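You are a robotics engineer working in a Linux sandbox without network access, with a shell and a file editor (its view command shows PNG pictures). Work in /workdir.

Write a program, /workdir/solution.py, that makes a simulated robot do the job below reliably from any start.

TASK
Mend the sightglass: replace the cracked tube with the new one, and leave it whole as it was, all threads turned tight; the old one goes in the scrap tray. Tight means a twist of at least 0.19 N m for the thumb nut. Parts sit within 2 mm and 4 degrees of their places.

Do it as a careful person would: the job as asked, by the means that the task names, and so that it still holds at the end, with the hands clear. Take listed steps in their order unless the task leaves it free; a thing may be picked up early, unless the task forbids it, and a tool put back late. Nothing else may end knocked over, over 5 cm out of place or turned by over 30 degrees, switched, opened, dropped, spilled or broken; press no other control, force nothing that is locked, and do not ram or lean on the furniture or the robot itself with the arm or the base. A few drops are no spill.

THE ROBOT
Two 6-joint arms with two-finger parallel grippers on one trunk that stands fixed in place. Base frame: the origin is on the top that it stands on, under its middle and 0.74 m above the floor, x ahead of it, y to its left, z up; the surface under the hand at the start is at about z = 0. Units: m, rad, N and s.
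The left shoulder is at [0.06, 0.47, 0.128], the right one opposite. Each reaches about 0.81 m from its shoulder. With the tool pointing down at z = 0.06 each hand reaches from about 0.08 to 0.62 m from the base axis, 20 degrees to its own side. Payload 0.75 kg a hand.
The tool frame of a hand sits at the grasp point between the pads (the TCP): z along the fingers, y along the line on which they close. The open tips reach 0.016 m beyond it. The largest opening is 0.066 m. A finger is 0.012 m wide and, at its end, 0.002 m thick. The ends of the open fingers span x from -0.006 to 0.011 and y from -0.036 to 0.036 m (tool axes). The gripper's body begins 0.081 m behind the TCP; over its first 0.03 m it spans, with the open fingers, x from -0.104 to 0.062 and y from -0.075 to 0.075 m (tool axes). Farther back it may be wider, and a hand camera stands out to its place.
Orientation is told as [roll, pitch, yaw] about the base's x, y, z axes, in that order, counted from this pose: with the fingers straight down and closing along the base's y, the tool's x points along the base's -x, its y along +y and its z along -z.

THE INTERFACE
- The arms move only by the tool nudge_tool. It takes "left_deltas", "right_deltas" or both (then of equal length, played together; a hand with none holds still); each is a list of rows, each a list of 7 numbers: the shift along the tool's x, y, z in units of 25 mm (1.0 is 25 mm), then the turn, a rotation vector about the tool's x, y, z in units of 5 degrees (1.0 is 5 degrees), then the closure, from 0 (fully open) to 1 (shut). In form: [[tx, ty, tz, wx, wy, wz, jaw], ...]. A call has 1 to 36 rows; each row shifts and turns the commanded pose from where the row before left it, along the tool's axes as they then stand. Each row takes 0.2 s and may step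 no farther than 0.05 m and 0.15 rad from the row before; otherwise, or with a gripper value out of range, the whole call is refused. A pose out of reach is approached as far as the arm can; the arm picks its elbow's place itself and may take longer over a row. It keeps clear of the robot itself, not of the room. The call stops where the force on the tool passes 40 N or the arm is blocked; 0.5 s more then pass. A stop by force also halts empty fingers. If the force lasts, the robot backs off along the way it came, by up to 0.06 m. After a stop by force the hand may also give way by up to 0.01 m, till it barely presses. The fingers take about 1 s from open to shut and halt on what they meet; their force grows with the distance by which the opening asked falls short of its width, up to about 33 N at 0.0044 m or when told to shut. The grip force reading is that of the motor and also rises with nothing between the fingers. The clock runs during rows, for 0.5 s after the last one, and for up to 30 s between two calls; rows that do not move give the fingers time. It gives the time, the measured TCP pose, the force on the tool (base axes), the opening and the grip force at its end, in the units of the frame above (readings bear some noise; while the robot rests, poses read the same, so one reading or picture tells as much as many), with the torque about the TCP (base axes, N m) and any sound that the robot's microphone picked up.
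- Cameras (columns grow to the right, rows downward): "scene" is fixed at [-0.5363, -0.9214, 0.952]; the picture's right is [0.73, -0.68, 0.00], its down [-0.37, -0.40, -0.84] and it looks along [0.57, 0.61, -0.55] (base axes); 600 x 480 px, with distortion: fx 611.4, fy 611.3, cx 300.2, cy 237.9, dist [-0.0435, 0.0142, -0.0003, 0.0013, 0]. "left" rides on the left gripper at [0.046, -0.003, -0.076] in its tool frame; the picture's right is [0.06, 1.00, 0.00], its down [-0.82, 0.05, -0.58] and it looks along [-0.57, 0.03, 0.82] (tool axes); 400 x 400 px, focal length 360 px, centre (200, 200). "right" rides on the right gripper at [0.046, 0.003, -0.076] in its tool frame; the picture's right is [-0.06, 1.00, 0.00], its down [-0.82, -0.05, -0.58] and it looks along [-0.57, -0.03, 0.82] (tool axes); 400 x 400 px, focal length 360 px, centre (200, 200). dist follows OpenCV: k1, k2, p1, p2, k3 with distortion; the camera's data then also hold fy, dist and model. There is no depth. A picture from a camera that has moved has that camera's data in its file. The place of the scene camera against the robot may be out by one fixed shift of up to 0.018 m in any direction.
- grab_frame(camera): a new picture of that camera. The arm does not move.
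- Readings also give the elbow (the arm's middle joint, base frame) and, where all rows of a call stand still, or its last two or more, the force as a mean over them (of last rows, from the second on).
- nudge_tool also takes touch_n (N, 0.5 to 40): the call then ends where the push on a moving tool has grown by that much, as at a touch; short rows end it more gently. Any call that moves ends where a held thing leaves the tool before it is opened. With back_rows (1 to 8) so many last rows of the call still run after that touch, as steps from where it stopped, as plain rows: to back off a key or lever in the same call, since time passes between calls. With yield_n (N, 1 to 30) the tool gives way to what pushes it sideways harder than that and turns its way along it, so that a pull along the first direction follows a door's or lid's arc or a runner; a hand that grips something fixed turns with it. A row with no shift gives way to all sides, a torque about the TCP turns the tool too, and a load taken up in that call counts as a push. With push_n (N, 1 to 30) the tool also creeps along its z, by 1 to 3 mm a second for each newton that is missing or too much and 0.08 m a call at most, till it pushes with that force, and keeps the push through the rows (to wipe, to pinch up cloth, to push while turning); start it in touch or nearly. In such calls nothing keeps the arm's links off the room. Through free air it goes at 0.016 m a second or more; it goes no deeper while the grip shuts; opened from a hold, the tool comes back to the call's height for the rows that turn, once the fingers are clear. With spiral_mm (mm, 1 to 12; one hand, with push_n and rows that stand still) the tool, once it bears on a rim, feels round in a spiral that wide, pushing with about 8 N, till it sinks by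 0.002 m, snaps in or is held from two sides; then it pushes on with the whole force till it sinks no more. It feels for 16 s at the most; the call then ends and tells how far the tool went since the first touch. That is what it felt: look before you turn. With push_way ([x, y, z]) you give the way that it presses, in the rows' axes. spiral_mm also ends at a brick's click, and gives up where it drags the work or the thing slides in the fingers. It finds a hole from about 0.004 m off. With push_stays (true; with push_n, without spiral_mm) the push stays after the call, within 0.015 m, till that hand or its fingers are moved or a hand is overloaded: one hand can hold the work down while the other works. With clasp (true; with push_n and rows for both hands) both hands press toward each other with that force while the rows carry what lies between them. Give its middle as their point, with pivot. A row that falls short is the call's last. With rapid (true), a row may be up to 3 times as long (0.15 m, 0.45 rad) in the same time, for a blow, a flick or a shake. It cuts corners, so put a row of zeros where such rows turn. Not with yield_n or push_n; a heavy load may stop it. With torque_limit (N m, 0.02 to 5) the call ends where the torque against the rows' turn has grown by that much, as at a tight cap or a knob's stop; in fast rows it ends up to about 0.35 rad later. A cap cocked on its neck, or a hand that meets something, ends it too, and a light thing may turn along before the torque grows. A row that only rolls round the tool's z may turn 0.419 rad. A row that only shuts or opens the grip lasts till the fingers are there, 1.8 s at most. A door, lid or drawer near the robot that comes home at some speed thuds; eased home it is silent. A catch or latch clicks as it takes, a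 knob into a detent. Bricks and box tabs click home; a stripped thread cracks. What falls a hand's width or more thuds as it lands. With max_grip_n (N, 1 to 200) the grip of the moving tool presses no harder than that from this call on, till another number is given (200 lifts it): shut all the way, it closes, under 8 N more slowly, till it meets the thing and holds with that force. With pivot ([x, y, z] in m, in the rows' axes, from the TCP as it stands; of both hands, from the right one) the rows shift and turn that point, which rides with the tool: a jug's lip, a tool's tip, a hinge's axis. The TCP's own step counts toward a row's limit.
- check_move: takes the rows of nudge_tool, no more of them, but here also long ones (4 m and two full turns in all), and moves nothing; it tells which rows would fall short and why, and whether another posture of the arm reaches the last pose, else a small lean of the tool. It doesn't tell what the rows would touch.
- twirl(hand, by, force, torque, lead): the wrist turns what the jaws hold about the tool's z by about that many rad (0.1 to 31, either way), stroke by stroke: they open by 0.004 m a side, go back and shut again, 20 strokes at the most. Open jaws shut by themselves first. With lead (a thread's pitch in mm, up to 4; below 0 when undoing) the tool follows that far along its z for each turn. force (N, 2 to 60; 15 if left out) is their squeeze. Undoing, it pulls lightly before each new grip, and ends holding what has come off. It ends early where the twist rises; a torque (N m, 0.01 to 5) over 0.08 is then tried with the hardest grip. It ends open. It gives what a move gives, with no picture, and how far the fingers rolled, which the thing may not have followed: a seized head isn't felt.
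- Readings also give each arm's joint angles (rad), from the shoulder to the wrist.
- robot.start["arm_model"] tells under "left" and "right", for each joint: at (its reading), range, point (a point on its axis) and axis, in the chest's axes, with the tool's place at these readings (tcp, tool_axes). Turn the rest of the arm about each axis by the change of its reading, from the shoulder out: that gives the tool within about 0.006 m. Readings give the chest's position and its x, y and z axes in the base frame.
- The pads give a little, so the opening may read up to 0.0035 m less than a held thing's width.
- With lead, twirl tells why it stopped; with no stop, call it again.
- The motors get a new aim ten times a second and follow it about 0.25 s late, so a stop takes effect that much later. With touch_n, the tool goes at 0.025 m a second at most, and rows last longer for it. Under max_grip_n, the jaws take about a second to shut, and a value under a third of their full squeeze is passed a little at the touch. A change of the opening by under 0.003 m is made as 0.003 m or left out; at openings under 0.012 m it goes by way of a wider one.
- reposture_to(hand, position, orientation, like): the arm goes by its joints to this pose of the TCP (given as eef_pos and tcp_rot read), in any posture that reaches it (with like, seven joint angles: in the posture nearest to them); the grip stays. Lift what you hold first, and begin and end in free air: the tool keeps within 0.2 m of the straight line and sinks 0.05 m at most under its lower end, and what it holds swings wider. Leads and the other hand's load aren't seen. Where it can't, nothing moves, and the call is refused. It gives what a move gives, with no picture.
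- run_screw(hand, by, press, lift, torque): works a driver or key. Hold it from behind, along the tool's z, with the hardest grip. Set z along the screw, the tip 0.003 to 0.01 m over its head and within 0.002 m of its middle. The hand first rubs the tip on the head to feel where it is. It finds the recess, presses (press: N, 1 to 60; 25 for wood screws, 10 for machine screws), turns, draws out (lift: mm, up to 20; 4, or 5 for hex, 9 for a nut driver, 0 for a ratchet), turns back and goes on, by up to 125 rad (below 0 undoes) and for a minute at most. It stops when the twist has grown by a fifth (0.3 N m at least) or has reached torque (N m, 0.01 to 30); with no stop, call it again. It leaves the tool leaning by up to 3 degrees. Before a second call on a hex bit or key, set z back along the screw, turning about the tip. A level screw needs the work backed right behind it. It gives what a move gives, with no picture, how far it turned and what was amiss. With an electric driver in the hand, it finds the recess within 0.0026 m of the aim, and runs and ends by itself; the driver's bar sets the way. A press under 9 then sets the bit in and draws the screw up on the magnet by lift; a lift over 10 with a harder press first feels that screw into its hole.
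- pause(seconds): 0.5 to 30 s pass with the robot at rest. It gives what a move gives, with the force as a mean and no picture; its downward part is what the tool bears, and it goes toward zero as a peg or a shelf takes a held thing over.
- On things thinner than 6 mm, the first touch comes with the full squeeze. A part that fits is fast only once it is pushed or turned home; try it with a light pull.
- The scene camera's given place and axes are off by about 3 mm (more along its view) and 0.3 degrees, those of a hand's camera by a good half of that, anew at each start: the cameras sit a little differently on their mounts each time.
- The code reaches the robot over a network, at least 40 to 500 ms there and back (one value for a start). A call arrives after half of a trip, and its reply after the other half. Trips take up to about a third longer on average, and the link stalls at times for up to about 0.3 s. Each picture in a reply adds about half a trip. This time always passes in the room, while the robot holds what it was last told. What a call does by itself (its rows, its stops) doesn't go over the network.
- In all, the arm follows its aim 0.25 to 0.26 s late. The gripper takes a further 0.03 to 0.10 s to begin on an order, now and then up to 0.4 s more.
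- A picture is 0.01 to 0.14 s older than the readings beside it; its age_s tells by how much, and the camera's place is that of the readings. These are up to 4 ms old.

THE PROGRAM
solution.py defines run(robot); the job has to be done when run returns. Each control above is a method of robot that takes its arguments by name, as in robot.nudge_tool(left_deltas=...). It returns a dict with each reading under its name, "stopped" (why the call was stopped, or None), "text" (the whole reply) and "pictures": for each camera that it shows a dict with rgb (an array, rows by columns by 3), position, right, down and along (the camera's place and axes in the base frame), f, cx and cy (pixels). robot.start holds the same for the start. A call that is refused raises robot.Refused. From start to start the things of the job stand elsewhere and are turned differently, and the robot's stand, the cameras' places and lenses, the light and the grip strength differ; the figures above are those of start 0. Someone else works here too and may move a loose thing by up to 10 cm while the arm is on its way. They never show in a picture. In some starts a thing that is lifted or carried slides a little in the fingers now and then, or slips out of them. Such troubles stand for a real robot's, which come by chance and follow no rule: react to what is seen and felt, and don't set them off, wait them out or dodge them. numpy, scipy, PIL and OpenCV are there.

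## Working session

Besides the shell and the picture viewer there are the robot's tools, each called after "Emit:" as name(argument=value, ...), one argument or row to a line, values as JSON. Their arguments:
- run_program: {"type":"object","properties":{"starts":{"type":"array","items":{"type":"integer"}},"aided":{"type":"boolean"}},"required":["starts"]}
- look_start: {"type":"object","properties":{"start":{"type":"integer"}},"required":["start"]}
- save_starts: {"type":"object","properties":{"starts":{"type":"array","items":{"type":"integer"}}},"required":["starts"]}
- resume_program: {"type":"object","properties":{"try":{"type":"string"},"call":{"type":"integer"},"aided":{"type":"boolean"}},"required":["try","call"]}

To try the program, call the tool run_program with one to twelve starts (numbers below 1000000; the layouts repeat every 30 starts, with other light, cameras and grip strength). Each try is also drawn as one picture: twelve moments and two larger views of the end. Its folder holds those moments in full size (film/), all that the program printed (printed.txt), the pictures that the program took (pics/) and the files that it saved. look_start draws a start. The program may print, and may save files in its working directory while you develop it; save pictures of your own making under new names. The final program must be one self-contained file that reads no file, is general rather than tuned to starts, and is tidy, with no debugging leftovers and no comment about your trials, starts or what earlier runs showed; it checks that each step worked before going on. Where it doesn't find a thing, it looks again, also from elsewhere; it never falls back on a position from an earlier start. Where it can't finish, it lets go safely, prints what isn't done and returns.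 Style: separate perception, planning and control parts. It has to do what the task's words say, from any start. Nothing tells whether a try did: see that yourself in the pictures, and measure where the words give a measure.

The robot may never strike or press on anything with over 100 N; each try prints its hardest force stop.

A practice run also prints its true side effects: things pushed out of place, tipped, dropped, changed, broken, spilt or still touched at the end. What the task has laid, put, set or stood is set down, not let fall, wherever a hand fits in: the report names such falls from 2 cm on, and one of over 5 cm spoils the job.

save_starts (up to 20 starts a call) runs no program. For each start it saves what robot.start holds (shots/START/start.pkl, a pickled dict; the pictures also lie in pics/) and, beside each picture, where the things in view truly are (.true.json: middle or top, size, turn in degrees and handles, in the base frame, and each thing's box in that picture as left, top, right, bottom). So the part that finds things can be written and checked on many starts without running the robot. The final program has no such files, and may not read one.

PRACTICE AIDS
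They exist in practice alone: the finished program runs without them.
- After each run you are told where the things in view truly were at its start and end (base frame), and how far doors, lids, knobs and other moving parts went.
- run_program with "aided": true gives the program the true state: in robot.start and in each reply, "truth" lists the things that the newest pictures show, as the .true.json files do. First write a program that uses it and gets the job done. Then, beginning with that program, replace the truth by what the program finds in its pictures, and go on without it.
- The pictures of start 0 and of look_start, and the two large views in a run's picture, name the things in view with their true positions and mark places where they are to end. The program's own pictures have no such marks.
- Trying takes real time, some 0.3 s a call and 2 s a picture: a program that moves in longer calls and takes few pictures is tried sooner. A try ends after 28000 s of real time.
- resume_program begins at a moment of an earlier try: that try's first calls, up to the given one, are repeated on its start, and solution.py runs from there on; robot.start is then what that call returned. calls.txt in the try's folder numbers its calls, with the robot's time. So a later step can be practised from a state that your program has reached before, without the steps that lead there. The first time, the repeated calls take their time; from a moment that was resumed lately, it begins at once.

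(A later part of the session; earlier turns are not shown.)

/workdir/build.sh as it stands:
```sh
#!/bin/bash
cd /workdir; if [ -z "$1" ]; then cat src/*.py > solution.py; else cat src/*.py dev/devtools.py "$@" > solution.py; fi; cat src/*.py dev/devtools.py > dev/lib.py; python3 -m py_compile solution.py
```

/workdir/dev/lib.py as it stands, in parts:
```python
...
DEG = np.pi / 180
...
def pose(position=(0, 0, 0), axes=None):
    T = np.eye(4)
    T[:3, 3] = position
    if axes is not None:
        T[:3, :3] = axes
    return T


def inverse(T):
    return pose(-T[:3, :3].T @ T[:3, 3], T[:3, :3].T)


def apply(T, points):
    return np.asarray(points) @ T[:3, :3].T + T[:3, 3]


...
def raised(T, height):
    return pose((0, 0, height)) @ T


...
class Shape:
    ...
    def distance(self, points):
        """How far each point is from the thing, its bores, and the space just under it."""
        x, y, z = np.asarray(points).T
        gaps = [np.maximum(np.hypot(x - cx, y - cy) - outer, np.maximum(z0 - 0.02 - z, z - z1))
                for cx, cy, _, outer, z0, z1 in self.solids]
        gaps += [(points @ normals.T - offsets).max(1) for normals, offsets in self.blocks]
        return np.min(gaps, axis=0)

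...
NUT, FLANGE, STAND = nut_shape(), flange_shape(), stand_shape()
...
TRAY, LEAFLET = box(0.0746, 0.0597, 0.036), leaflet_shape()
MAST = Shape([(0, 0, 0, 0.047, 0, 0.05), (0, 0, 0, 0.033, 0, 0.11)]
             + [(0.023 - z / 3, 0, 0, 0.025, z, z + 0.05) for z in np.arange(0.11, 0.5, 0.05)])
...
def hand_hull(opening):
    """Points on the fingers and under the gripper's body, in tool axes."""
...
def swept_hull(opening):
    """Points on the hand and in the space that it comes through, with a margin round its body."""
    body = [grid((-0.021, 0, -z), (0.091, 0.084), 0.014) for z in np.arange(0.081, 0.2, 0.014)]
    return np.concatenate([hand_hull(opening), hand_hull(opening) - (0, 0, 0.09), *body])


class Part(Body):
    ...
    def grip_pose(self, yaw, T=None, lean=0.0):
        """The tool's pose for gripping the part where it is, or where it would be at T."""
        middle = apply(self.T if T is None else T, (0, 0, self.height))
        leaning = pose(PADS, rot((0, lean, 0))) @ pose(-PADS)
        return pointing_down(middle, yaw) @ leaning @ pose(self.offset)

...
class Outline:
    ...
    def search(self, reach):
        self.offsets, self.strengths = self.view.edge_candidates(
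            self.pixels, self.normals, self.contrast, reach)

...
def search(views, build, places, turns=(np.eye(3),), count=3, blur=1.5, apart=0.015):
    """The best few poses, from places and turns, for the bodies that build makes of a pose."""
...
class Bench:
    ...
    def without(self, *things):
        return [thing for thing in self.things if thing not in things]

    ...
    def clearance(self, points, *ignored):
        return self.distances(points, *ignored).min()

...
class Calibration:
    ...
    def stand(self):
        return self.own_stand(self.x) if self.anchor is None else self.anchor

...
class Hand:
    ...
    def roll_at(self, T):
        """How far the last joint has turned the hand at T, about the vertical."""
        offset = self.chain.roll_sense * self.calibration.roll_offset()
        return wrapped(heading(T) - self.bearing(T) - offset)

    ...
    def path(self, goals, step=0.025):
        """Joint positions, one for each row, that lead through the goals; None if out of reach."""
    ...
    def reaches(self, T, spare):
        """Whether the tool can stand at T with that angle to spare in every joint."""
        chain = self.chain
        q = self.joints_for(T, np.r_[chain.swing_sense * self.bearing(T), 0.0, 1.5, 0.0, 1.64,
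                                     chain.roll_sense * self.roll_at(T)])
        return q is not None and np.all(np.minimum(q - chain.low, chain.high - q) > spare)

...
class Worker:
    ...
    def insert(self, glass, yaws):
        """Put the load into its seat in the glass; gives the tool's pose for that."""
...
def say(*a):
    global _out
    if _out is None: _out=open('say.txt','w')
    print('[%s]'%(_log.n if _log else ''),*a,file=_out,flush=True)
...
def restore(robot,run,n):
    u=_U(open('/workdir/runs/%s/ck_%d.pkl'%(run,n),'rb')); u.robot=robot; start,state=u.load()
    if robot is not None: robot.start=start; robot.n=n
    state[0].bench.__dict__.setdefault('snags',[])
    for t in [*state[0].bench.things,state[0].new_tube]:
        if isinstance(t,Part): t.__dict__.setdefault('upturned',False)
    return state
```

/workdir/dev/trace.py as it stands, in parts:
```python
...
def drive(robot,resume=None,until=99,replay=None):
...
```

View /workdir/runs/144_start285/film.png

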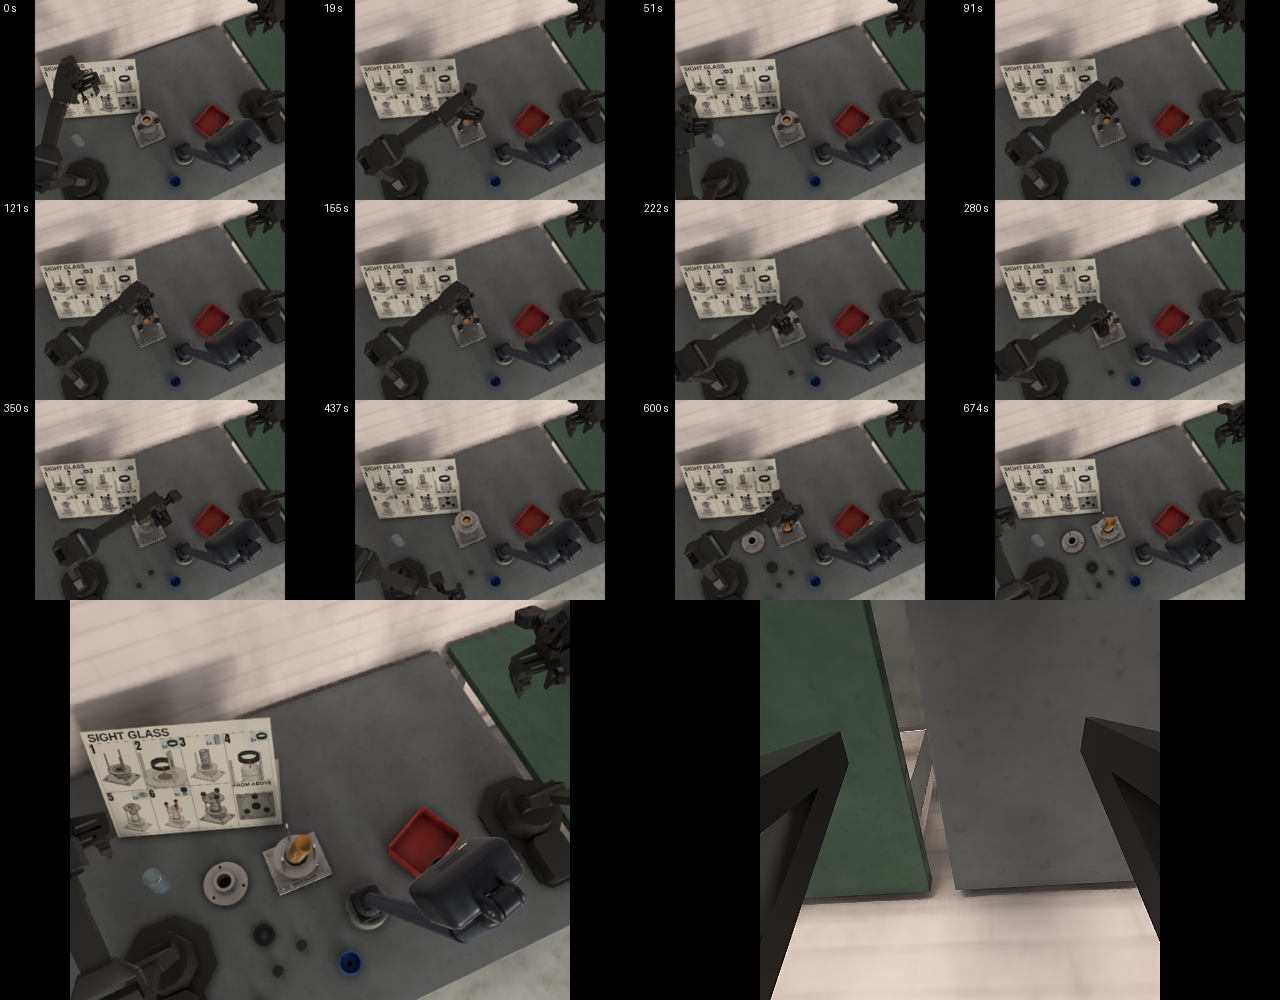

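View /tmp/m285.png

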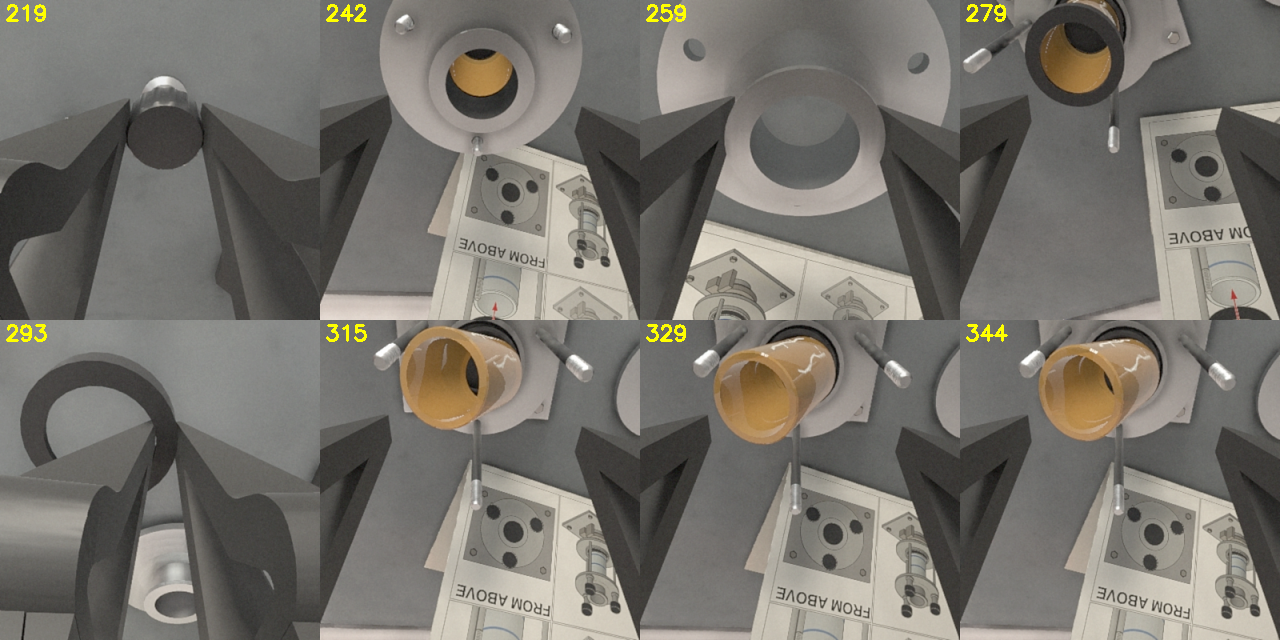

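View /workdir/runs/144_start295/film.png

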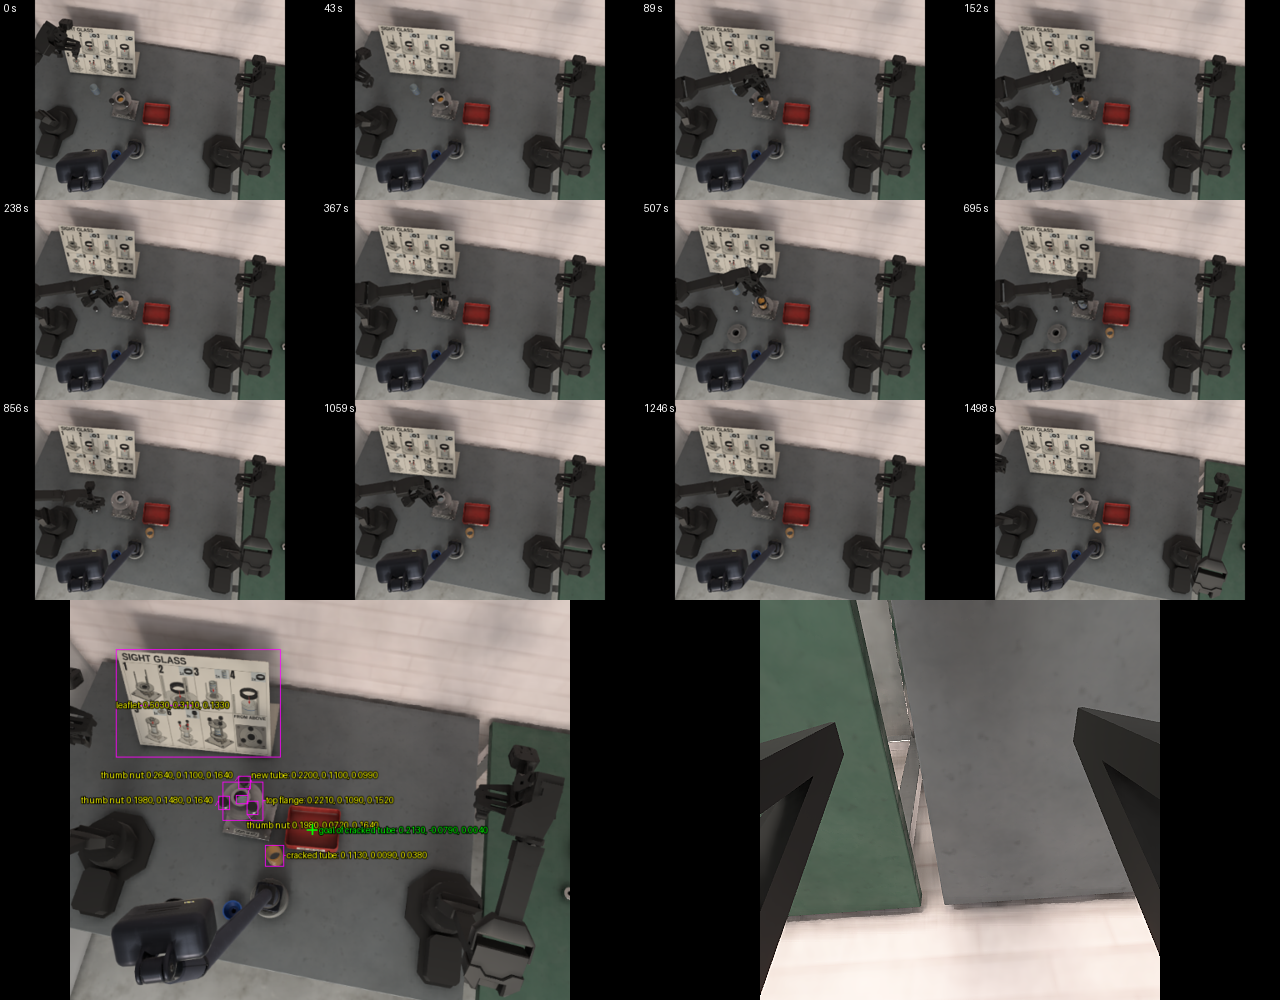

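View /workdir/runs/144_start296/film.png

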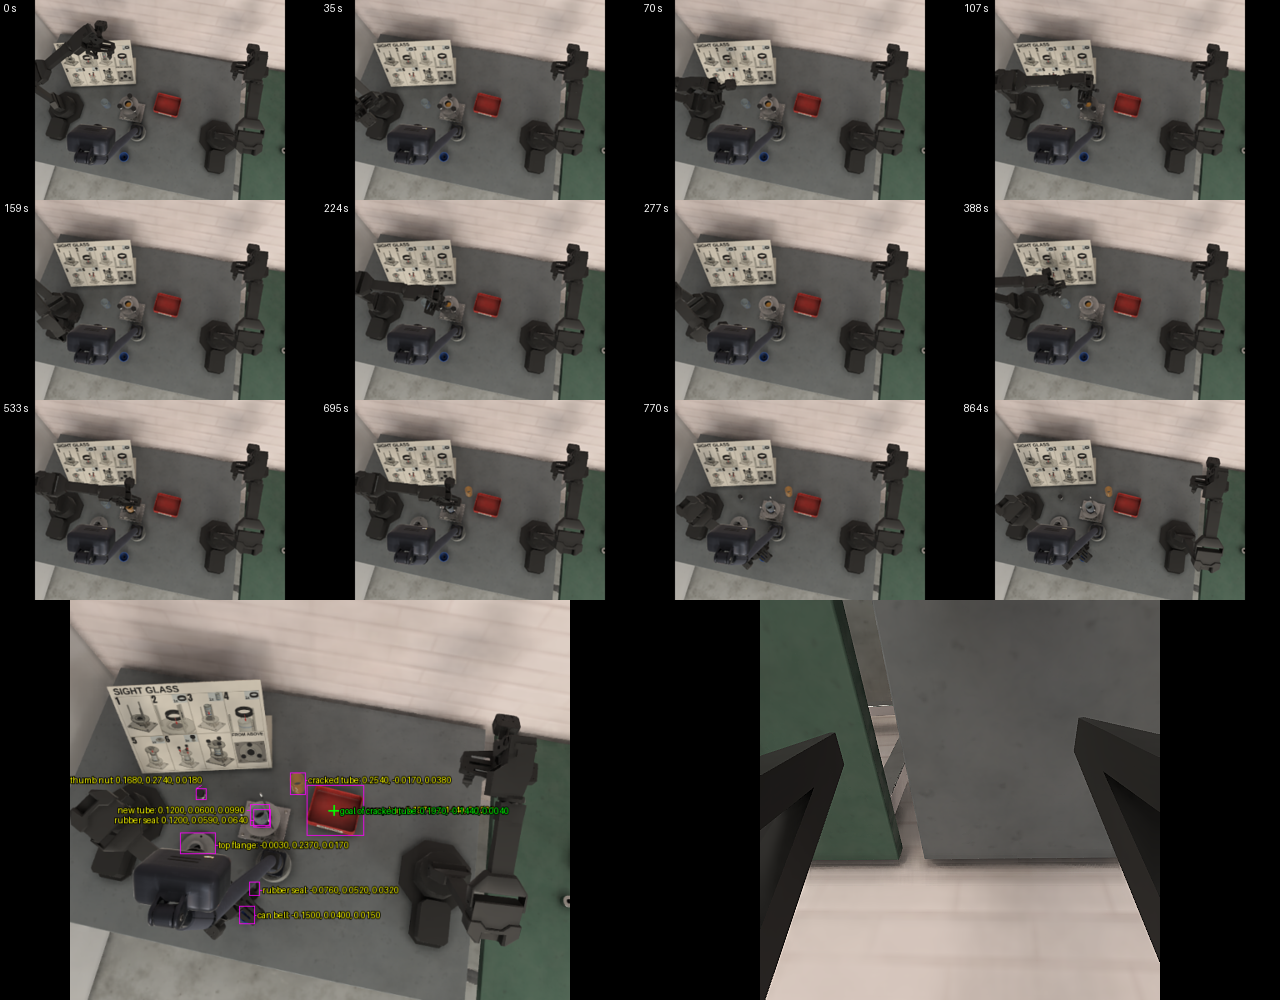

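View /tmp/m296.png

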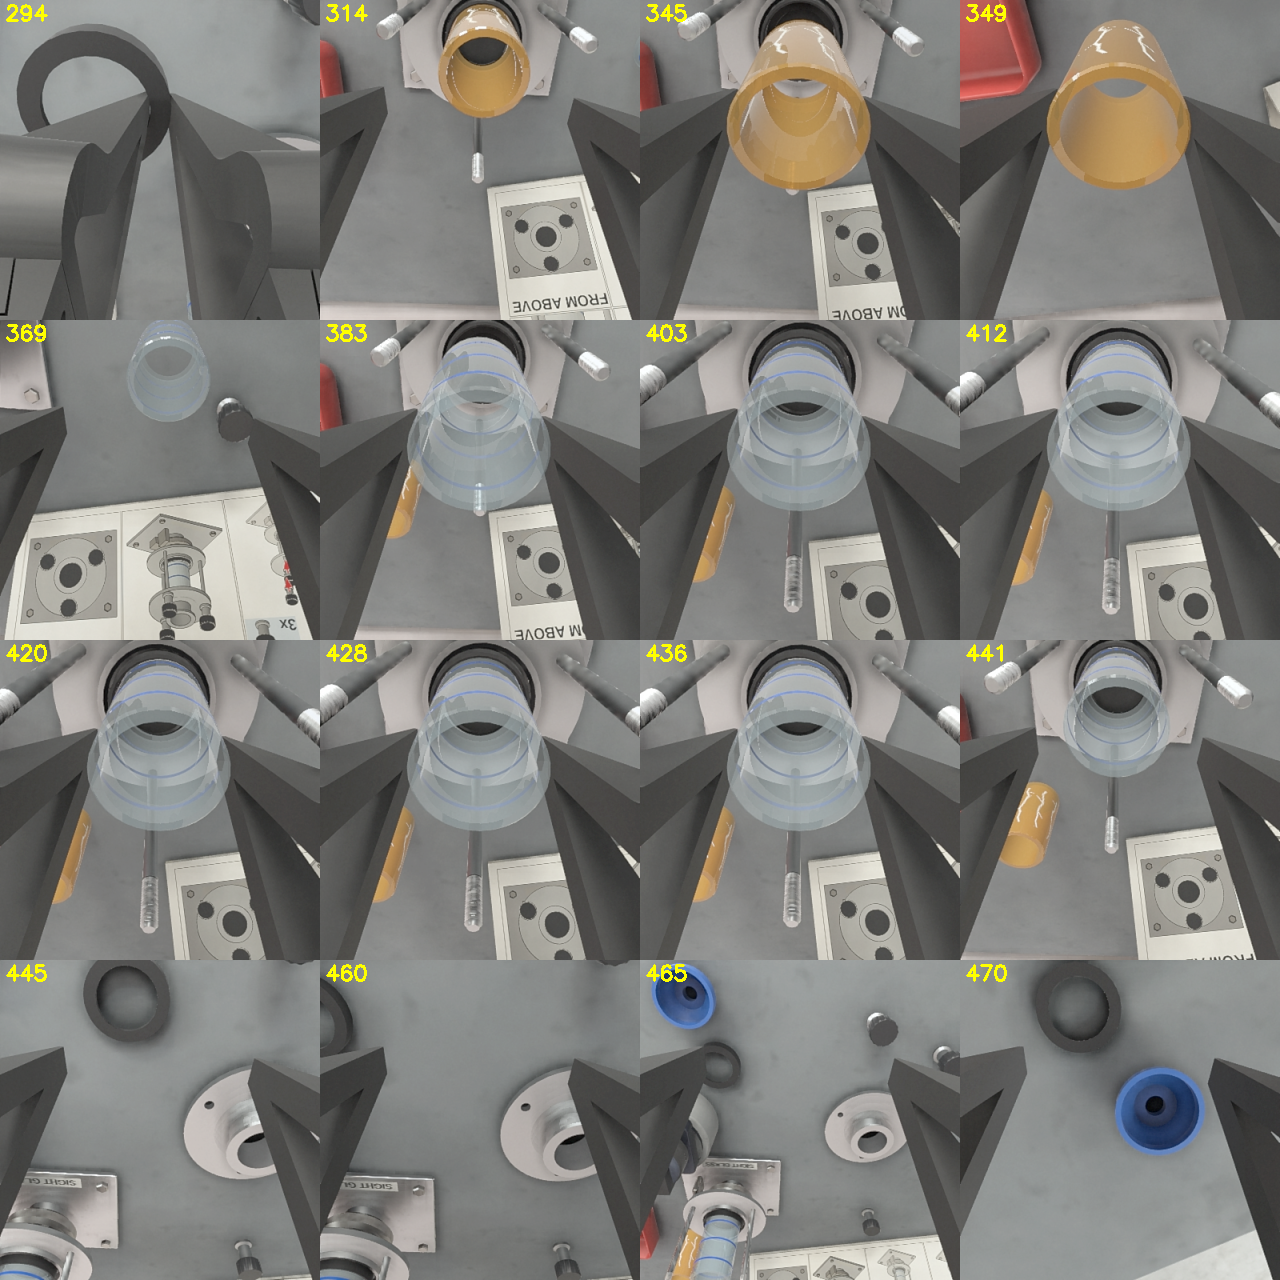

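```bash
cd /workdir; for s in 295 296; do echo == $s; awk '{printf "%s%s ", substr($4,1,1), ($4=="grab_frame"?"["$1"]":"")}' runs/144_start$s/calls.txt | sed 's/\(c \)\{6,\}/C* /g; s/\(n \)\{3,\}/N /g' | tail -c 700; echo; tail -3 runs/144_start$s/calls.txt; done
```

```text
== 295
 g[20] c n g[23] c n g[26] c n g[29] g[30] c c n g[34] c n g[37] N c c n g[73] N c n g[96] N c c n g[139] N c n g[158] N c c n g[200] N c c n g[221] N c c n g[242] N c c n g[263] N c c n g[277] N c c n g[293] N g[322] c c n g[326] N c c n g[349] N c c n g[361] N g[374] N g[390] N g[394] c c n g[398] N c c n g[410] N c n c n g[429] N g[441] c c n g[445] N c c n g[459] N g[488] c c n g[492] N c c n g[503] N g[518] N g[562] c c n g[566] N c c n g[577] N g[621] c c n g[625] N c c n g[637] N g[673] c n g[676] N c n g[692] N c n g[708] N c n g[727] N c n g[748] N c n g[772] N c n g[793] N c n g[810] N c n g[827] N c n c n n g[845] c n g[848] c n g[851] c n g[854] c c n g[858] c c n g[862] c n c n 
864 1490.1 s nudge_tool
865 1490.4 s check_move
866 1498.0 s nudge_tool
== 296
g[1] c n g[4] c n g[7] c n g[10] c n g[13] c n g[16] c n g[19] g[20] c n g[23] c n g[26] c n g[29] g[30] c c n g[34] c n g[37] N c c n g[74] N c n g[93] N c c n g[134] N c n g[150] N c c n g[183] N c c n g[203] N c c n g[219] N c c n g[237] N c c n g[255] N c c n g[274] N g[303] c c n g[307] N c c n g[326] N c c n g[340] N g[359] N g[367] N g[375] N g[383] N g[391] N g[395] c c n g[399] N c c n g[414] c c n g[418] c c n n g[423] N C* n 
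633 861.5 s check_move
634 861.8 s check_move
635 864.1 s nudge_tool
```

```bash
cd /workdir; cat > /tmp/r1.py <<'E'
def run(robot):
    drive(robot)
    print(''.join(l[:200] for l in open('say.txt') if 'FAILED' in l or 'NOTE' in l))
E
./build.sh dev/trace.py /tmp/r1.py
```

```text
(no output)
```

Emit:
run_program(
  starts=[285,295,296],
  aided=true,
)

```text
start 285: the program ran to its end; ended at 1899 s after 981 calls; force stops 0; side effects: none; picture: runs/145_start285/film.png
truly, at the start (base frame, m): new tube middle [0.248, 0.438, 0.038], turned 176.0 degrees; top flange middle [0.17, 0.11, 0.152], turned -90.0 degrees; thumb nut middle [0.214, 0.11, 0.164], turned -90.0 degrees; thumb nut middle [0.148, 0.148, 0.164], turned -90.0 degrees; thumb nut middle [0.148, 0.072, 0.164], turned -90.0 degrees; cracked tube middle [0.17, 0.11, 0.099], turned -90.0 degrees; scrap tray top [0.086, -0.194, 0.004], turned -64.0 degrees; leaflet middle [0.437, 0.276, 0.133], turned -108.0 degrees
truly, at the end (base frame, m): new tube middle [0.171, 0.11, 0.099], turned 116.0 degrees; rubber seal middle [0.17, 0.109, 0.134], turned 28.0 degrees; top flange middle [0.17, 0.109, 0.152], turned -90.0 degrees; thumb nut middle [0.214, 0.11, 0.164], turned 173.0 degrees; thumb nut middle [0.148, 0.148, 0.164], turned -121.0 degrees; thumb nut middle [0.148, 0.072, 0.163], turned 53.0 degrees; cracked tube middle [0.084, -0.195, 0.042], turned -75.0 degrees; leaflet middle [0.437, 0.276, 0.133], turned -108.0 degrees; scrap tray middle [0.086, -0.194, 0.02], turned -64.0 degrees
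[388] NOTE seek upper seal [ 39.13 249.99  -1.35] [-24.38 308.41  -0.29]
[456]   hold top flange [-1.16 -1.98 -1.68  3.02 -0.02 -0.66] NOTE slid

start 295: the program ran to its end; ended at 1571 s after 909 calls; force stops 0; side effects: none; picture: runs/145_start295/film.png
truly, at the start (base frame, m): new tube middle [0.292, 0.306, 0.038], turned 10.0 degrees; top flange middle [0.22, 0.11, 0.152], turned -90.0 degrees; thumb nut middle [0.264, 0.11, 0.164], turned -90.0 degrees; thumb nut middle [0.198, 0.148, 0.164], turned -90.0 degrees; thumb nut middle [0.198, 0.072, 0.164], turned -90.0 degrees; cracked tube middle [0.22, 0.11, 0.099], turned -90.0 degrees; scrap tray top [0.213, -0.079, 0.004], turned -85.0 degrees; leaflet middle [0.503, 0.311, 0.133], turned -85.0 degrees
truly, at the end (base frame, m): new tube middle [0.22, 0.11, 0.099], turned -19.0 degrees; rubber seal middle [0.22, 0.111, 0.134], turned -124.0 degrees; top flange middle [0.22, 0.11, 0.152], turned -90.0 degrees; thumb nut middle [0.264, 0.11, 0.164], turned -134.0 degrees; thumb nut middle [0.198, 0.148, 0.164], turned -51.0 degrees; thumb nut middle [0.198, 0.072, 0.164], turned -32.0 degrees; cracked tube middle [0.211, -0.079, 0.042], turned -121.0 degrees; scrap tray top [0.213, -0.079, 0.004], turned -85.0 degrees; leaflet middle [0.503, 0.311, 0.133], turned -85.0 degrees

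start 296: the program ran to its end; ended at 1421 s after 820 calls; force stops 0; side effects: none; picture: runs/145_start296/film.png
truly, at the start (base frame, m): new tube middle [0.128, 0.221, 0.038], turned -178.0 degrees; top flange middle [0.12, 0.06, 0.152], turned -90.0 degrees; thumb nut middle [0.164, 0.06, 0.164], turned -90.0 degrees; thumb nut middle [0.098, 0.098, 0.164], turned -90.0 degrees; thumb nut middle [0.098, 0.022, 0.164], turned -90.0 degrees; cracked tube middle [0.12, 0.06, 0.099], turned -90.0 degrees; scrap tray top [0.197, -0.144, 0.004], turned -94.0 degrees; leaflet middle [0.346, 0.306, 0.133], turned -76.0 degrees
truly, at the end (base frame, m): rubber seal middle [0.121, 0.06, 0.063], turned -88.0 degrees; new tube middle [0.121, 0.06, 0.099], turned 105.0 degrees; rubber seal middle [0.121, 0.06, 0.134], turned -85.0 degrees; top flange middle [0.12, 0.059, 0.153], turned -90.0 degrees; thumb nut middle [0.164, 0.06, 0.164], turned 139.0 degrees; thumb nut middle [0.098, 0.098, 0.164], turned 159.0 degrees; thumb nut middle [0.098, 0.022, 0.164], turned 150.0 degrees; cracked tube middle [0.201, -0.143, 0.042], turned -104.0 degrees; leaflet middle [0.346, 0.306, 0.133], turned -76.0 degrees
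[220] NOTE dropped top flange [ -0.98 239.74  10.33] [([-0.008, 0.218, 0.017], 0)]
[228] NOTE on glass False [ -0.98 239.74   0.  ] tilt 0.0
[232] NOTE seek top flange [ -0.98 239.74   0.  ] [ -2.38 216.02   0.6 ]
[330] NOTE cling
```

```bash
cd /workdir; ls runs/145_start2{85,95,96}/ck* | sed 's/runs.145_start//;s/.pkl//' | tr '\n' ' '; grep -h CHECKPOINT runs/145_start295/say.txt | tail -3; cat > /tmp/a295.py <<'E'
import sys,re; sys.path.insert(0,'/workdir/dev')
from lib import *
txt=open('/workdir/runs/145_start295/say.txt').read()
job,k=restore(None,'145_start295',int(re.search(r'CHECKPOINT (\d+) scrap_tube',txt).group(1)))
off=job.glass.stand.T[:3,3]-(0.22,0.11,0); print('off',off*1e3, 'parked', re.findall(r"set_down.*p (\[.*?\])",txt)[5])
tube=job.old_tube; tube.T=pose(np.array([0.113,0.009,0])+off); hand=job.right.hand; bench=job.bench
hull=swept_hull(tube.opening); tight=hand_hull(tube.opening)
names={id(MAST):'mast',id(STAND):'stand',id(NUT):'nut',id(FLANGE):'flange',id(TRAY):'tray'}
rows=[]
for lean in (0,-15,-30,-45,-60,20,35,50,65):
  for yaw in np.arange(0,360,7.5)*DEG:
    T=tube.grip_pose(yaw,lean=lean*DEG); P=apply(T,hull)
    d=[(t.shape.distance(apply(inverse(t.T),P)).min(),names.get(id(t.shape),'?')) for t in bench.without(tube)]
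    c=min(d); rows.append((c[0],c[1],lean,yaw/DEG,bench.clearance(apply(T,tight),tube),hand.roll_at(T),hand.reaches(raised(T,0.095),0.06),hand.reaches(raised(T,0.04),0.06),P[:,2].min()))
for r in sorted([r for r in rows if r[7] and abs(r[5])<2.7],reverse=True)[:14]: print('%.1f %s lean %d yaw %.0f tight %.1f roll %.1f reach %s %s zmin %.3f'%(r[0]*1e3,r[1],r[2],r[3],r[4]*1e3,*r[5:]))
E
python3 /tmp/a295.py
cat > solution.py <<'E'
def run(robot):
    for t in robot.grab_frame(camera="left")['truth']:
        if ('seal' in t['name'] or 'cracked' in t['name']): print(t['name'],t['centre'],t['tilt'])
E
```

```text
285/ck_19 285/ck_202 285/ck_240 285/ck_274 285/ck_322 285/ck_34 285/ck_368 285/ck_438 285/ck_482 285/ck_651 285/ck_926 285/ck_981 295/ck_19 295/ck_218 295/ck_259 295/ck_295 295/ck_34 295/ck_353 295/ck_410 295/ck_461 295/ck_501 295/ck_675 295/ck_848 295/ck_909 296/ck_186 296/ck_19 296/ck_262 296/ck_296 296/ck_34 296/ck_409 296/ck_453 296/ck_488 296/ck_531 296/ck_708 296/ck_762 296/ck_820 [675] CHECKPOINT 675 put_nuts_on
[848] CHECKPOINT 848 tighten_nuts
[909] CHECKPOINT 909 scrap_tube
off [-1.39  5.28  0.  ] parked [ 99.05 -56.87 108.34]
23.5 nut lean -45 yaw 105 tight 24.8 roll 0.4 reach True True zmin 0.056
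19.9 mast lean -45 yaw 98 tight 24.1 roll 0.3 reach True True zmin 0.056
17.3 mast lean -45 yaw 90 tight 19.3 roll 0.2 reach True True zmin 0.056
17.2 nut lean -45 yaw 112 tight 21.5 roll 0.6 reach True True zmin 0.056
14.9 nut lean 35 yaw 292 tight 26.5 roll -2.6 reach True True zmin 0.059
14.8 tray lean -60 yaw 128 tight 22.5 roll 0.8 reach True True zmin 0.051
14.8 tray lean -60 yaw 120 tight 22.5 roll 0.7 reach True True zmin 0.051
14.8 tray lean -60 yaw 112 tight 22.5 roll 0.6 reach True True zmin 0.051
14.8 tray lean -60 yaw 105 tight 22.5 roll 0.4 reach True True zmin 0.051
14.8 tray lean -60 yaw 98 tight 22.5 roll 0.3 reach True True zmin 0.051
14.8 tray lean -60 yaw 90 tight 20.4 roll 0.2 reach True True zmin 0.051
14.8 tray lean -60 yaw 82 tight 15.8 roll 0.0 reach True True zmin 0.051
14.3 nut lean -60 yaw 135 tight 19.5 roll 1.0 reach True True zmin 0.051
14.3 nut lean -45 yaw 120 tight 20.6 roll 0.7 reach True True zmin 0.056
```

Emit:
resume_program(
  try="144_start285",
  call=248,
  aided=true,
)

```text
start 285: the program ran to its end; ended at 547 s after 1 calls; force stops 0; side effects: sg seal is still touched; picture: runs/146_start285/film.png
truly, at the start (base frame, m): new tube middle [0.248, 0.438, 0.038], turned 176.0 degrees; top flange middle [0.17, 0.11, 0.152], turned -90.0 degrees; thumb nut middle [0.214, 0.11, 0.164], turned -90.0 degrees; thumb nut middle [0.148, 0.148, 0.164], turned -90.0 degrees; thumb nut middle [0.148, 0.072, 0.164], turned -90.0 degrees; cracked tube middle [0.17, 0.11, 0.099], turned -90.0 degrees; scrap tray top [0.086, -0.194, 0.004], turned -64.0 degrees; leaflet middle [0.437, 0.276, 0.133], turned -108.0 degrees
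truly, at the end (base frame, m): rubber seal middle [0.171, 0.112, 0.066], turned -90.0 degrees; rubber seal middle [0.17, 0.109, 0.144], turned -90.0 degrees; top flange middle [0.188, 0.289, 0.017], turned -90.0 degrees; thumb nut middle [-0.023, 0.175, 0.018], turned -30.0 degrees; thumb nut middle [-0.054, 0.245, 0.018], turned -35.0 degrees; thumb nut middle [-0.106, 0.305, 0.018], turned -63.0 degrees; cracked tube middle [0.171, 0.111, 0.103], turned -90.0 degrees; scrap tray top [0.086, -0.194, 0.004], turned -64.0 degrees; leaflet middle [0.437, 0.276, 0.133], turned -108.0 degrees; can bell middle [-0.1, 0.09, 0.015], turned -77.0 degrees; scrap tray middle [0.086, -0.194, 0.02], turned -64.0 degrees
rubber seal [0.171, 0.112, 0.066] 3
rubber seal [0.17, 0.11, 0.144] 179
cracked tube [0.171, 0.111, 0.103] 1
```

Emit:
resume_program(
  try="144_start285",
  call=272,
  aided=true,
)

```text
start 285: the program ran to its end; ended at 588 s after 1 calls; force stops 0; side effects: none; picture: runs/147_start285/film.png
truly, at the start (base frame, m): new tube middle [0.248, 0.438, 0.038], turned 176.0 degrees; top flange middle [0.17, 0.11, 0.152], turned -90.0 degrees; thumb nut middle [0.214, 0.11, 0.164], turned -90.0 degrees; thumb nut middle [0.148, 0.148, 0.164], turned -90.0 degrees; thumb nut middle [0.148, 0.072, 0.164], turned -90.0 degrees; cracked tube middle [0.17, 0.11, 0.099], turned -90.0 degrees; scrap tray top [0.086, -0.194, 0.004], turned -64.0 degrees; leaflet middle [0.437, 0.276, 0.133], turned -108.0 degrees
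truly, at the end (base frame, m):
```

```bash
cd /workdir && ./build.sh && md5sum solution.py dev/solution_v5.py && wc -l src/*.py && cat build.sh && ls dev
```

```text
ed287b55b484a6555583f41f70acedaf  solution.py
ed287b55b484a6555583f41f70acedaf  dev/solution_v5.py
   201 src/10_geometry.py
   225 src/20_parts.py
   258 src/30_perception.py
   222 src/35_finding.py
   205 src/40_planning.py
   377 src/50_arm.py
   496 src/60_skills.py
   282 src/70_job.py
  2266 total
#!/bin/bash
cd /workdir; if [ -z "$1" ]; then cat src/*.py > solution.py; else cat src/*.py dev/devtools.py "$@" > solution.py; fi; cat src/*.py dev/devtools.py > dev/lib.py; python3 -m py_compile solution.py
__pycache__
after.sh
b1.pkl
baremap.py
base.py
brief.sh
bundle.py
calls.py
carry.py
cases.py
cen.sh
cling.py
devtools.py
ed.py
exp1.py
exp2.py
exp3.py
exp4.py
exp5.py
exp6.py
exp7.py
exp8.py
exp9.py
expbase.py
fl.sh
flip.py
flip2.py
flip3.py
hang.py
holds.py
layouts.py
lib.py
mode.sh
model0.py
mont.py
nutz.py
off.py
offs.py
offs2.py
plot.py
pre224.py
relay.py
replay.py
slides.py
slip.py
sliptest.sh
solution_v1.py
solution_v3.py
solution_v4.py
solution_v5.py
src_v1
src_v2
src_v3
src_v4
src_v4a
src_v5
t1.py
t2.py
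t3.py
t4.py
t5.py
tight.py
topple.py
trace.py
unused.py
verdict.py
vis0.py
```

```bash
cd /workdir && cat src/70_job.py
```

```text
# --------------------------------------------------------------------------------------
# The job
# --------------------------------------------------------------------------------------

class Job:
    """The left hand takes the glass apart and rebuilds it; the right one scraps the old tube."""

    # Looks at the glass: turn of the hand, its height, and how far back it stands.
    NEAR_LOOKS = [(0.6, 0.29, 0.05), (1.4, 0.25, 0.035), (0.6, 0.22, 0.02), (-0.3, 0.27, 0.045),
                  (-1.2, 0.24, 0.03), (0.0, 0.215, 0.015), (1.0, 0.27, 0.06), (-0.7, 0.25, 0.05)]
    FAR_LOOKS = [(0.0, 0.28, 0.14), (0.5, 0.24, 0.12), (-0.5, 0.24, 0.12), (0.0, 0.2, 0.11),
                 (0.9, 0.24, 0.11), (0.25, 0.26, 0.19), (-0.25, 0.22, 0.18), (-0.9, 0.24, 0.11)]

    def __init__(self, robot):
        self.robot = robot
        hands = Hand(robot, "left"), Hand(robot, "right")
        self.bench = Bench(hands)
        self.left, self.right = (Worker(hand, self.bench) for hand in hands)
        self.glass = self.old_tube = self.new_tube = self.tray = None
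        self.spots = {}

    def steps(self):
        return [self.find_glass, self.survey_bench, self.take_nuts_off, self.take_flange_off,
                self.take_seal_off, self.take_tube_out, self.put_tube_in, self.put_seal_on,
                self.put_flange_on, self.put_nuts_on, self.tighten_nuts, self.scrap_tube]

    # ---- finding things

    def scene(self):
        """A view from the fixed camera, brought into line with the glass once that is known."""
        view = View(self.robot.grab_frame(camera="scene")["pictures"]["scene"],
                    spread=spread(0.012, 0.3 * DEG))
        if self.glass:
            expected, bodies = view.T, self.glass.bodies()
            align_roughly(view, bodies, view, 25)
            fit([view], bodies, 2.0, {view: expected})
        view.spread = None
        return view

    def overviews(self, bearings=(-125, -70, -15), radius=0.13):
        """Views of the table from high above the left arm's base."""
        hand = self.left.hand
        for bearing in np.array(bearings) * DEG:
            place = hand.chain.points[0] * (1, 1, 0) + radius * direction(bearing) + (0, 0, 0.31)
            self.left.travel(pointing_down(place, bearing))
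            yield hand.view()

    def first_views(self):
        yield self.scene()
        self.left.withdraw()
        yield self.scene()
        yield from self.overviews((-70, -100, -45), 0.22)

    def find_glass(self):
        for worker in (self.left, self.right):
            worker.hand.find_mount(self.robot.start["pictures"][worker.hand.side])
        if self.right.hand.T[1, 3] > -0.35:
            self.right.withdraw()
        calibration = self.left.hand.calibration
        for view in self.first_views():
            for guess in glass_guesses(view):
                if self.left.calibrate(guess, OLD_TUBE, self.NEAR_LOOKS, 6):
                    calibration.anchor = calibration.stand()
                    self.glass = Glass(calibration.anchor)
                    self.old_tube = self.glass.tube
                    self.bench.things += self.glass.bodies()
                    return
                calibration.restart(guess)
        raise Unfinished("the sight glass is not to be found")

    def survey_bench(self):
        bench, left = self.bench, self.left
        scenes, views = [self.scene()], list(self.overviews())
        scenes.append(self.scene())
        for find in (find_leaflet, find_tray):
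            found = find([scenes[-1], *views], bench.things)
            found = found or find([self.scene(), *self.overviews((-40, -90), 0.2)], bench.things)
            bench.things += [found] if found else []
        bell = find_bell([*views, *scenes], bench.things)
        bench.things += [bell] if bell else []
        self.tray = next((thing for thing in bench.things if thing.shape is TRAY), None)
        middle = np.array([0.15, 0.25, 0])
        self.new_tube = tube = Part("new tube", NEW_TUBE, pose(middle))
        places = bench.free_places(tube, middle, (0.3, 0.35), 0.003)
        tube.T = (surest(find_on_table(views, NEW_TUBE, places, bench.things), 0.4) or tube).T
        left.seek(tube)
        bench.things.append(tube)
        bench.bare_within = bare_table(scenes + views, bench.things, self.glass.stand.T[:3, 3])
        self.plan_parking()

    # ---- moving parts

    def free_spot(self, hand, part):
        """A place on the table for a part; the right hand has to reach the old tube there."""
        stand = self.glass.stand
        if part is self.old_tube:
            taker, near = self.right.hand, (self.tray or stand).T[:3, 3]
        else:
            taker, near = hand, hand.chain.points[0] + 0.25 * direction(hand.bearing(stand.T))
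        return parking_spot(self.bench, hand, taker, part, near)

    def plan_parking(self):
        """Choose places for the parts that come off, the most demanding first."""
        glass, things = self.glass, self.bench.things
        for part in (glass.tube, glass.flange, glass.upper_seal, *glass.nuts):
            self.spots[part] = self.free_spot(self.left.hand, part)
            things.append(Body(part.shape, self.spots[part]))
        del things[-len(self.spots):]

    def fetch(self, worker, part):
        glass = self.glass
        if part not in glass.seated:
            worker.take_from_table(part)
        elif part.shape is NUT and np.linalg.norm(gap(part.T, glass.home(part))[:3]) < 3 * MM:
            worker.unscrew(glass, part)
        elif part.shape is FLANGE:
            worker.take_from_glass(glass, part, glass.rod_yaws, 0.021)
        elif part.shape in (UPPER_SEAL, NUT):
            worker.take_from_glass(glass, part, ANY_YAW, 0.01)
        else:
            worker.take_tube_out(glass, part)

    def transfer(self, worker, part, put):
        """Fetch a part and put it somewhere; begin again if it slips away or is held aslant."""
        for _ in range(6):
            try:
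                self.fetch(worker, part)
                if part.upturned:
                    self.spots[part] = turning_spot(self.bench, worker.hand, part)
                    self.put_on_table(worker)
                    worker.turn_over(part)
                elif part is self.old_tube or tilt(part.hold) < 10 * DEG:
                    return put()
                else:
                    self.put_on_table(worker)
            except Dropped:
                worker.back_off(part)
                if worker is self.right and self.sees_tube_in_tray():
                    return
                if worker is self.right or not worker.sees_on_glass(self.glass, part):
                    worker.seek(part)
        raise Unfinished(f"the {part.name} keeps slipping from the fingers")

    def put_on_table(self, worker):
        """Stand what a hand holds on its planned place, or else on any that is free."""
        bench, part = self.bench, worker.hand.load
        spot = self.spots.pop(part, None)
        for _ in range(12):
            if spot is None or bench.clearance(apply(spot, part.shape.hull()), part) < 0.012:
                spot = self.free_spot(worker.hand, part)
            with suppress(Unreachable):
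                if worker.set_down(worker.hover(spot)[0]):
                    return
            bench.rule_out(spot)
            spot = None
        raise Unfinished(f"the {part.name} cannot be put down")

    def park(self, part):
        """Take a part out of the glass and stand it on the table."""
        self.transfer(self.left, part, lambda: self.put_on_table(self.left))

    def fit_in(self, part, yaws=ANY_YAW):
        """Put a part where it belongs in the glass; if it does not sit there, take it out again."""
        glass, left = self.glass, self.left

        def put():
            if part.shape is NUT:
                return left.screw_on(glass)
            left.insert(glass, yaws)
            if part.shape is NEW_TUBE:
                left.centre_tube(glass)
            left.release()

        for _ in range(3):
            self.transfer(left, part, put)
            glass.add(part)
            if part.shape is UPPER_SEAL and part.T[2, 3] > glass.home(part)[2, 3] + 2.5 * MM:
                left.press_seal_home(glass)
            if left.sees_seated(glass, part):
                return
        raise Unfinished(f"the {part.name} does not sit right")

    # ---- the steps

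    def take_nuts_off(self):
        for nut in self.glass.nuts:
            self.park(nut)

    def take_flange_off(self):
        self.park(self.glass.flange)

    def take_seal_off(self):
        self.park(self.glass.upper_seal)

    def take_tube_out(self):
        self.park(self.old_tube)

    def put_tube_in(self):
        self.glass.tube = self.new_tube
        self.fit_in(self.new_tube, self.glass.rod_yaws)

    def put_seal_on(self):
        self.fit_in(self.glass.upper_seal)

    def put_flange_on(self):
        self.fit_in(self.glass.flange, self.glass.rod_yaws)

    def put_nuts_on(self):
        for nut in self.glass.nuts:
            self.fit_in(nut)

    def tighten_nuts(self):
        glass, left = self.glass, self.left
        for _ in range(10):
            if all([left.tighten(glass, nut, 120 * DEG) for nut in glass.nuts]):
                left.withdraw()
                return
        raise Unfinished("the thumb nuts do not come tight")

    def sees_tube_in_tray(self):
        """Find the tray anew with the right hand's camera; True if the cracked tube is in it."""
        bench = self.bench
        centre = self.tray.T[:3, 3] if self.tray else self.old_tube.T[:3, 3] - (0, 0.15, 0)
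        bench.things = bench.without(self.tray)
        for view, _ in self.right.roam(centre, 0.26, 0.15):
            self.tray = find_tray([view], bench.things)
            if self.tray:
                bench.things.append(self.tray)
                return holds_amber(view, self.tray)
        raise Unfinished("the scrap tray is not to be found")

    def put_in_tray(self):
        """Put the held tube into the tray, or beside it if the tray is no longer where it was."""
        right, tube = self.right, self.old_tube
        goal, view = right.hover(raised(self.tray.T, TRAY_FLOOR), [self.tray])
        tray = Body(TRAY, self.tray.T, spread((4 * MM, 4 * MM, MM), (0, 0, 2 * DEG)))
        view.mask(tube)
        fit([view], [tray], 8.0)
        if tray.support > 0.4 and right.set_down(goal):
            return
        self.put_on_table(right)

    def scrap_tube(self):
        glass, right, tube = self.glass, self.right, self.old_tube
        if not right.calibrate(glass.stand.T, NEW_TUBE, self.FAR_LOOKS, 4):
            raise Unfinished("the right hand does not find the sight glass")
        right.hand.calibration.anchor = glass.stand.T
        for _ in range(4):
            if self.sees_tube_in_tray():
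                right.withdraw()
                return
            self.transfer(right, tube, self.put_in_tray)
        raise Unfinished("the cracked tube is not in the scrap tray")

    # ---- giving up

    def let_go(self):
        """Stand what the hands still hold on the table, and take the hands away."""
        for worker in (self.left, self.right):
            hand = worker.hand
            with suppress(Unfinished, Dropped, self.robot.Refused):
                if hand.load:
                    self.put_on_table(worker)
                elif hand.jaw == 1:
                    hand.grip(JAW_TRAVEL / 2)
                worker.withdraw()


def run(robot):
    job = Job(robot)
    steps = job.steps()
    try:
        while steps:
            steps[0]()
            steps.pop(0)
        print("The sight glass is mended and the cracked tube is in the scrap tray.")
    except (Unfinished, robot.Refused) as reason:
        print(f"Stopped: {reason}.")
        print("Not done:", ", ".join(step.__name__.replace("_", " ") for step in steps))
        job.let_go()
```

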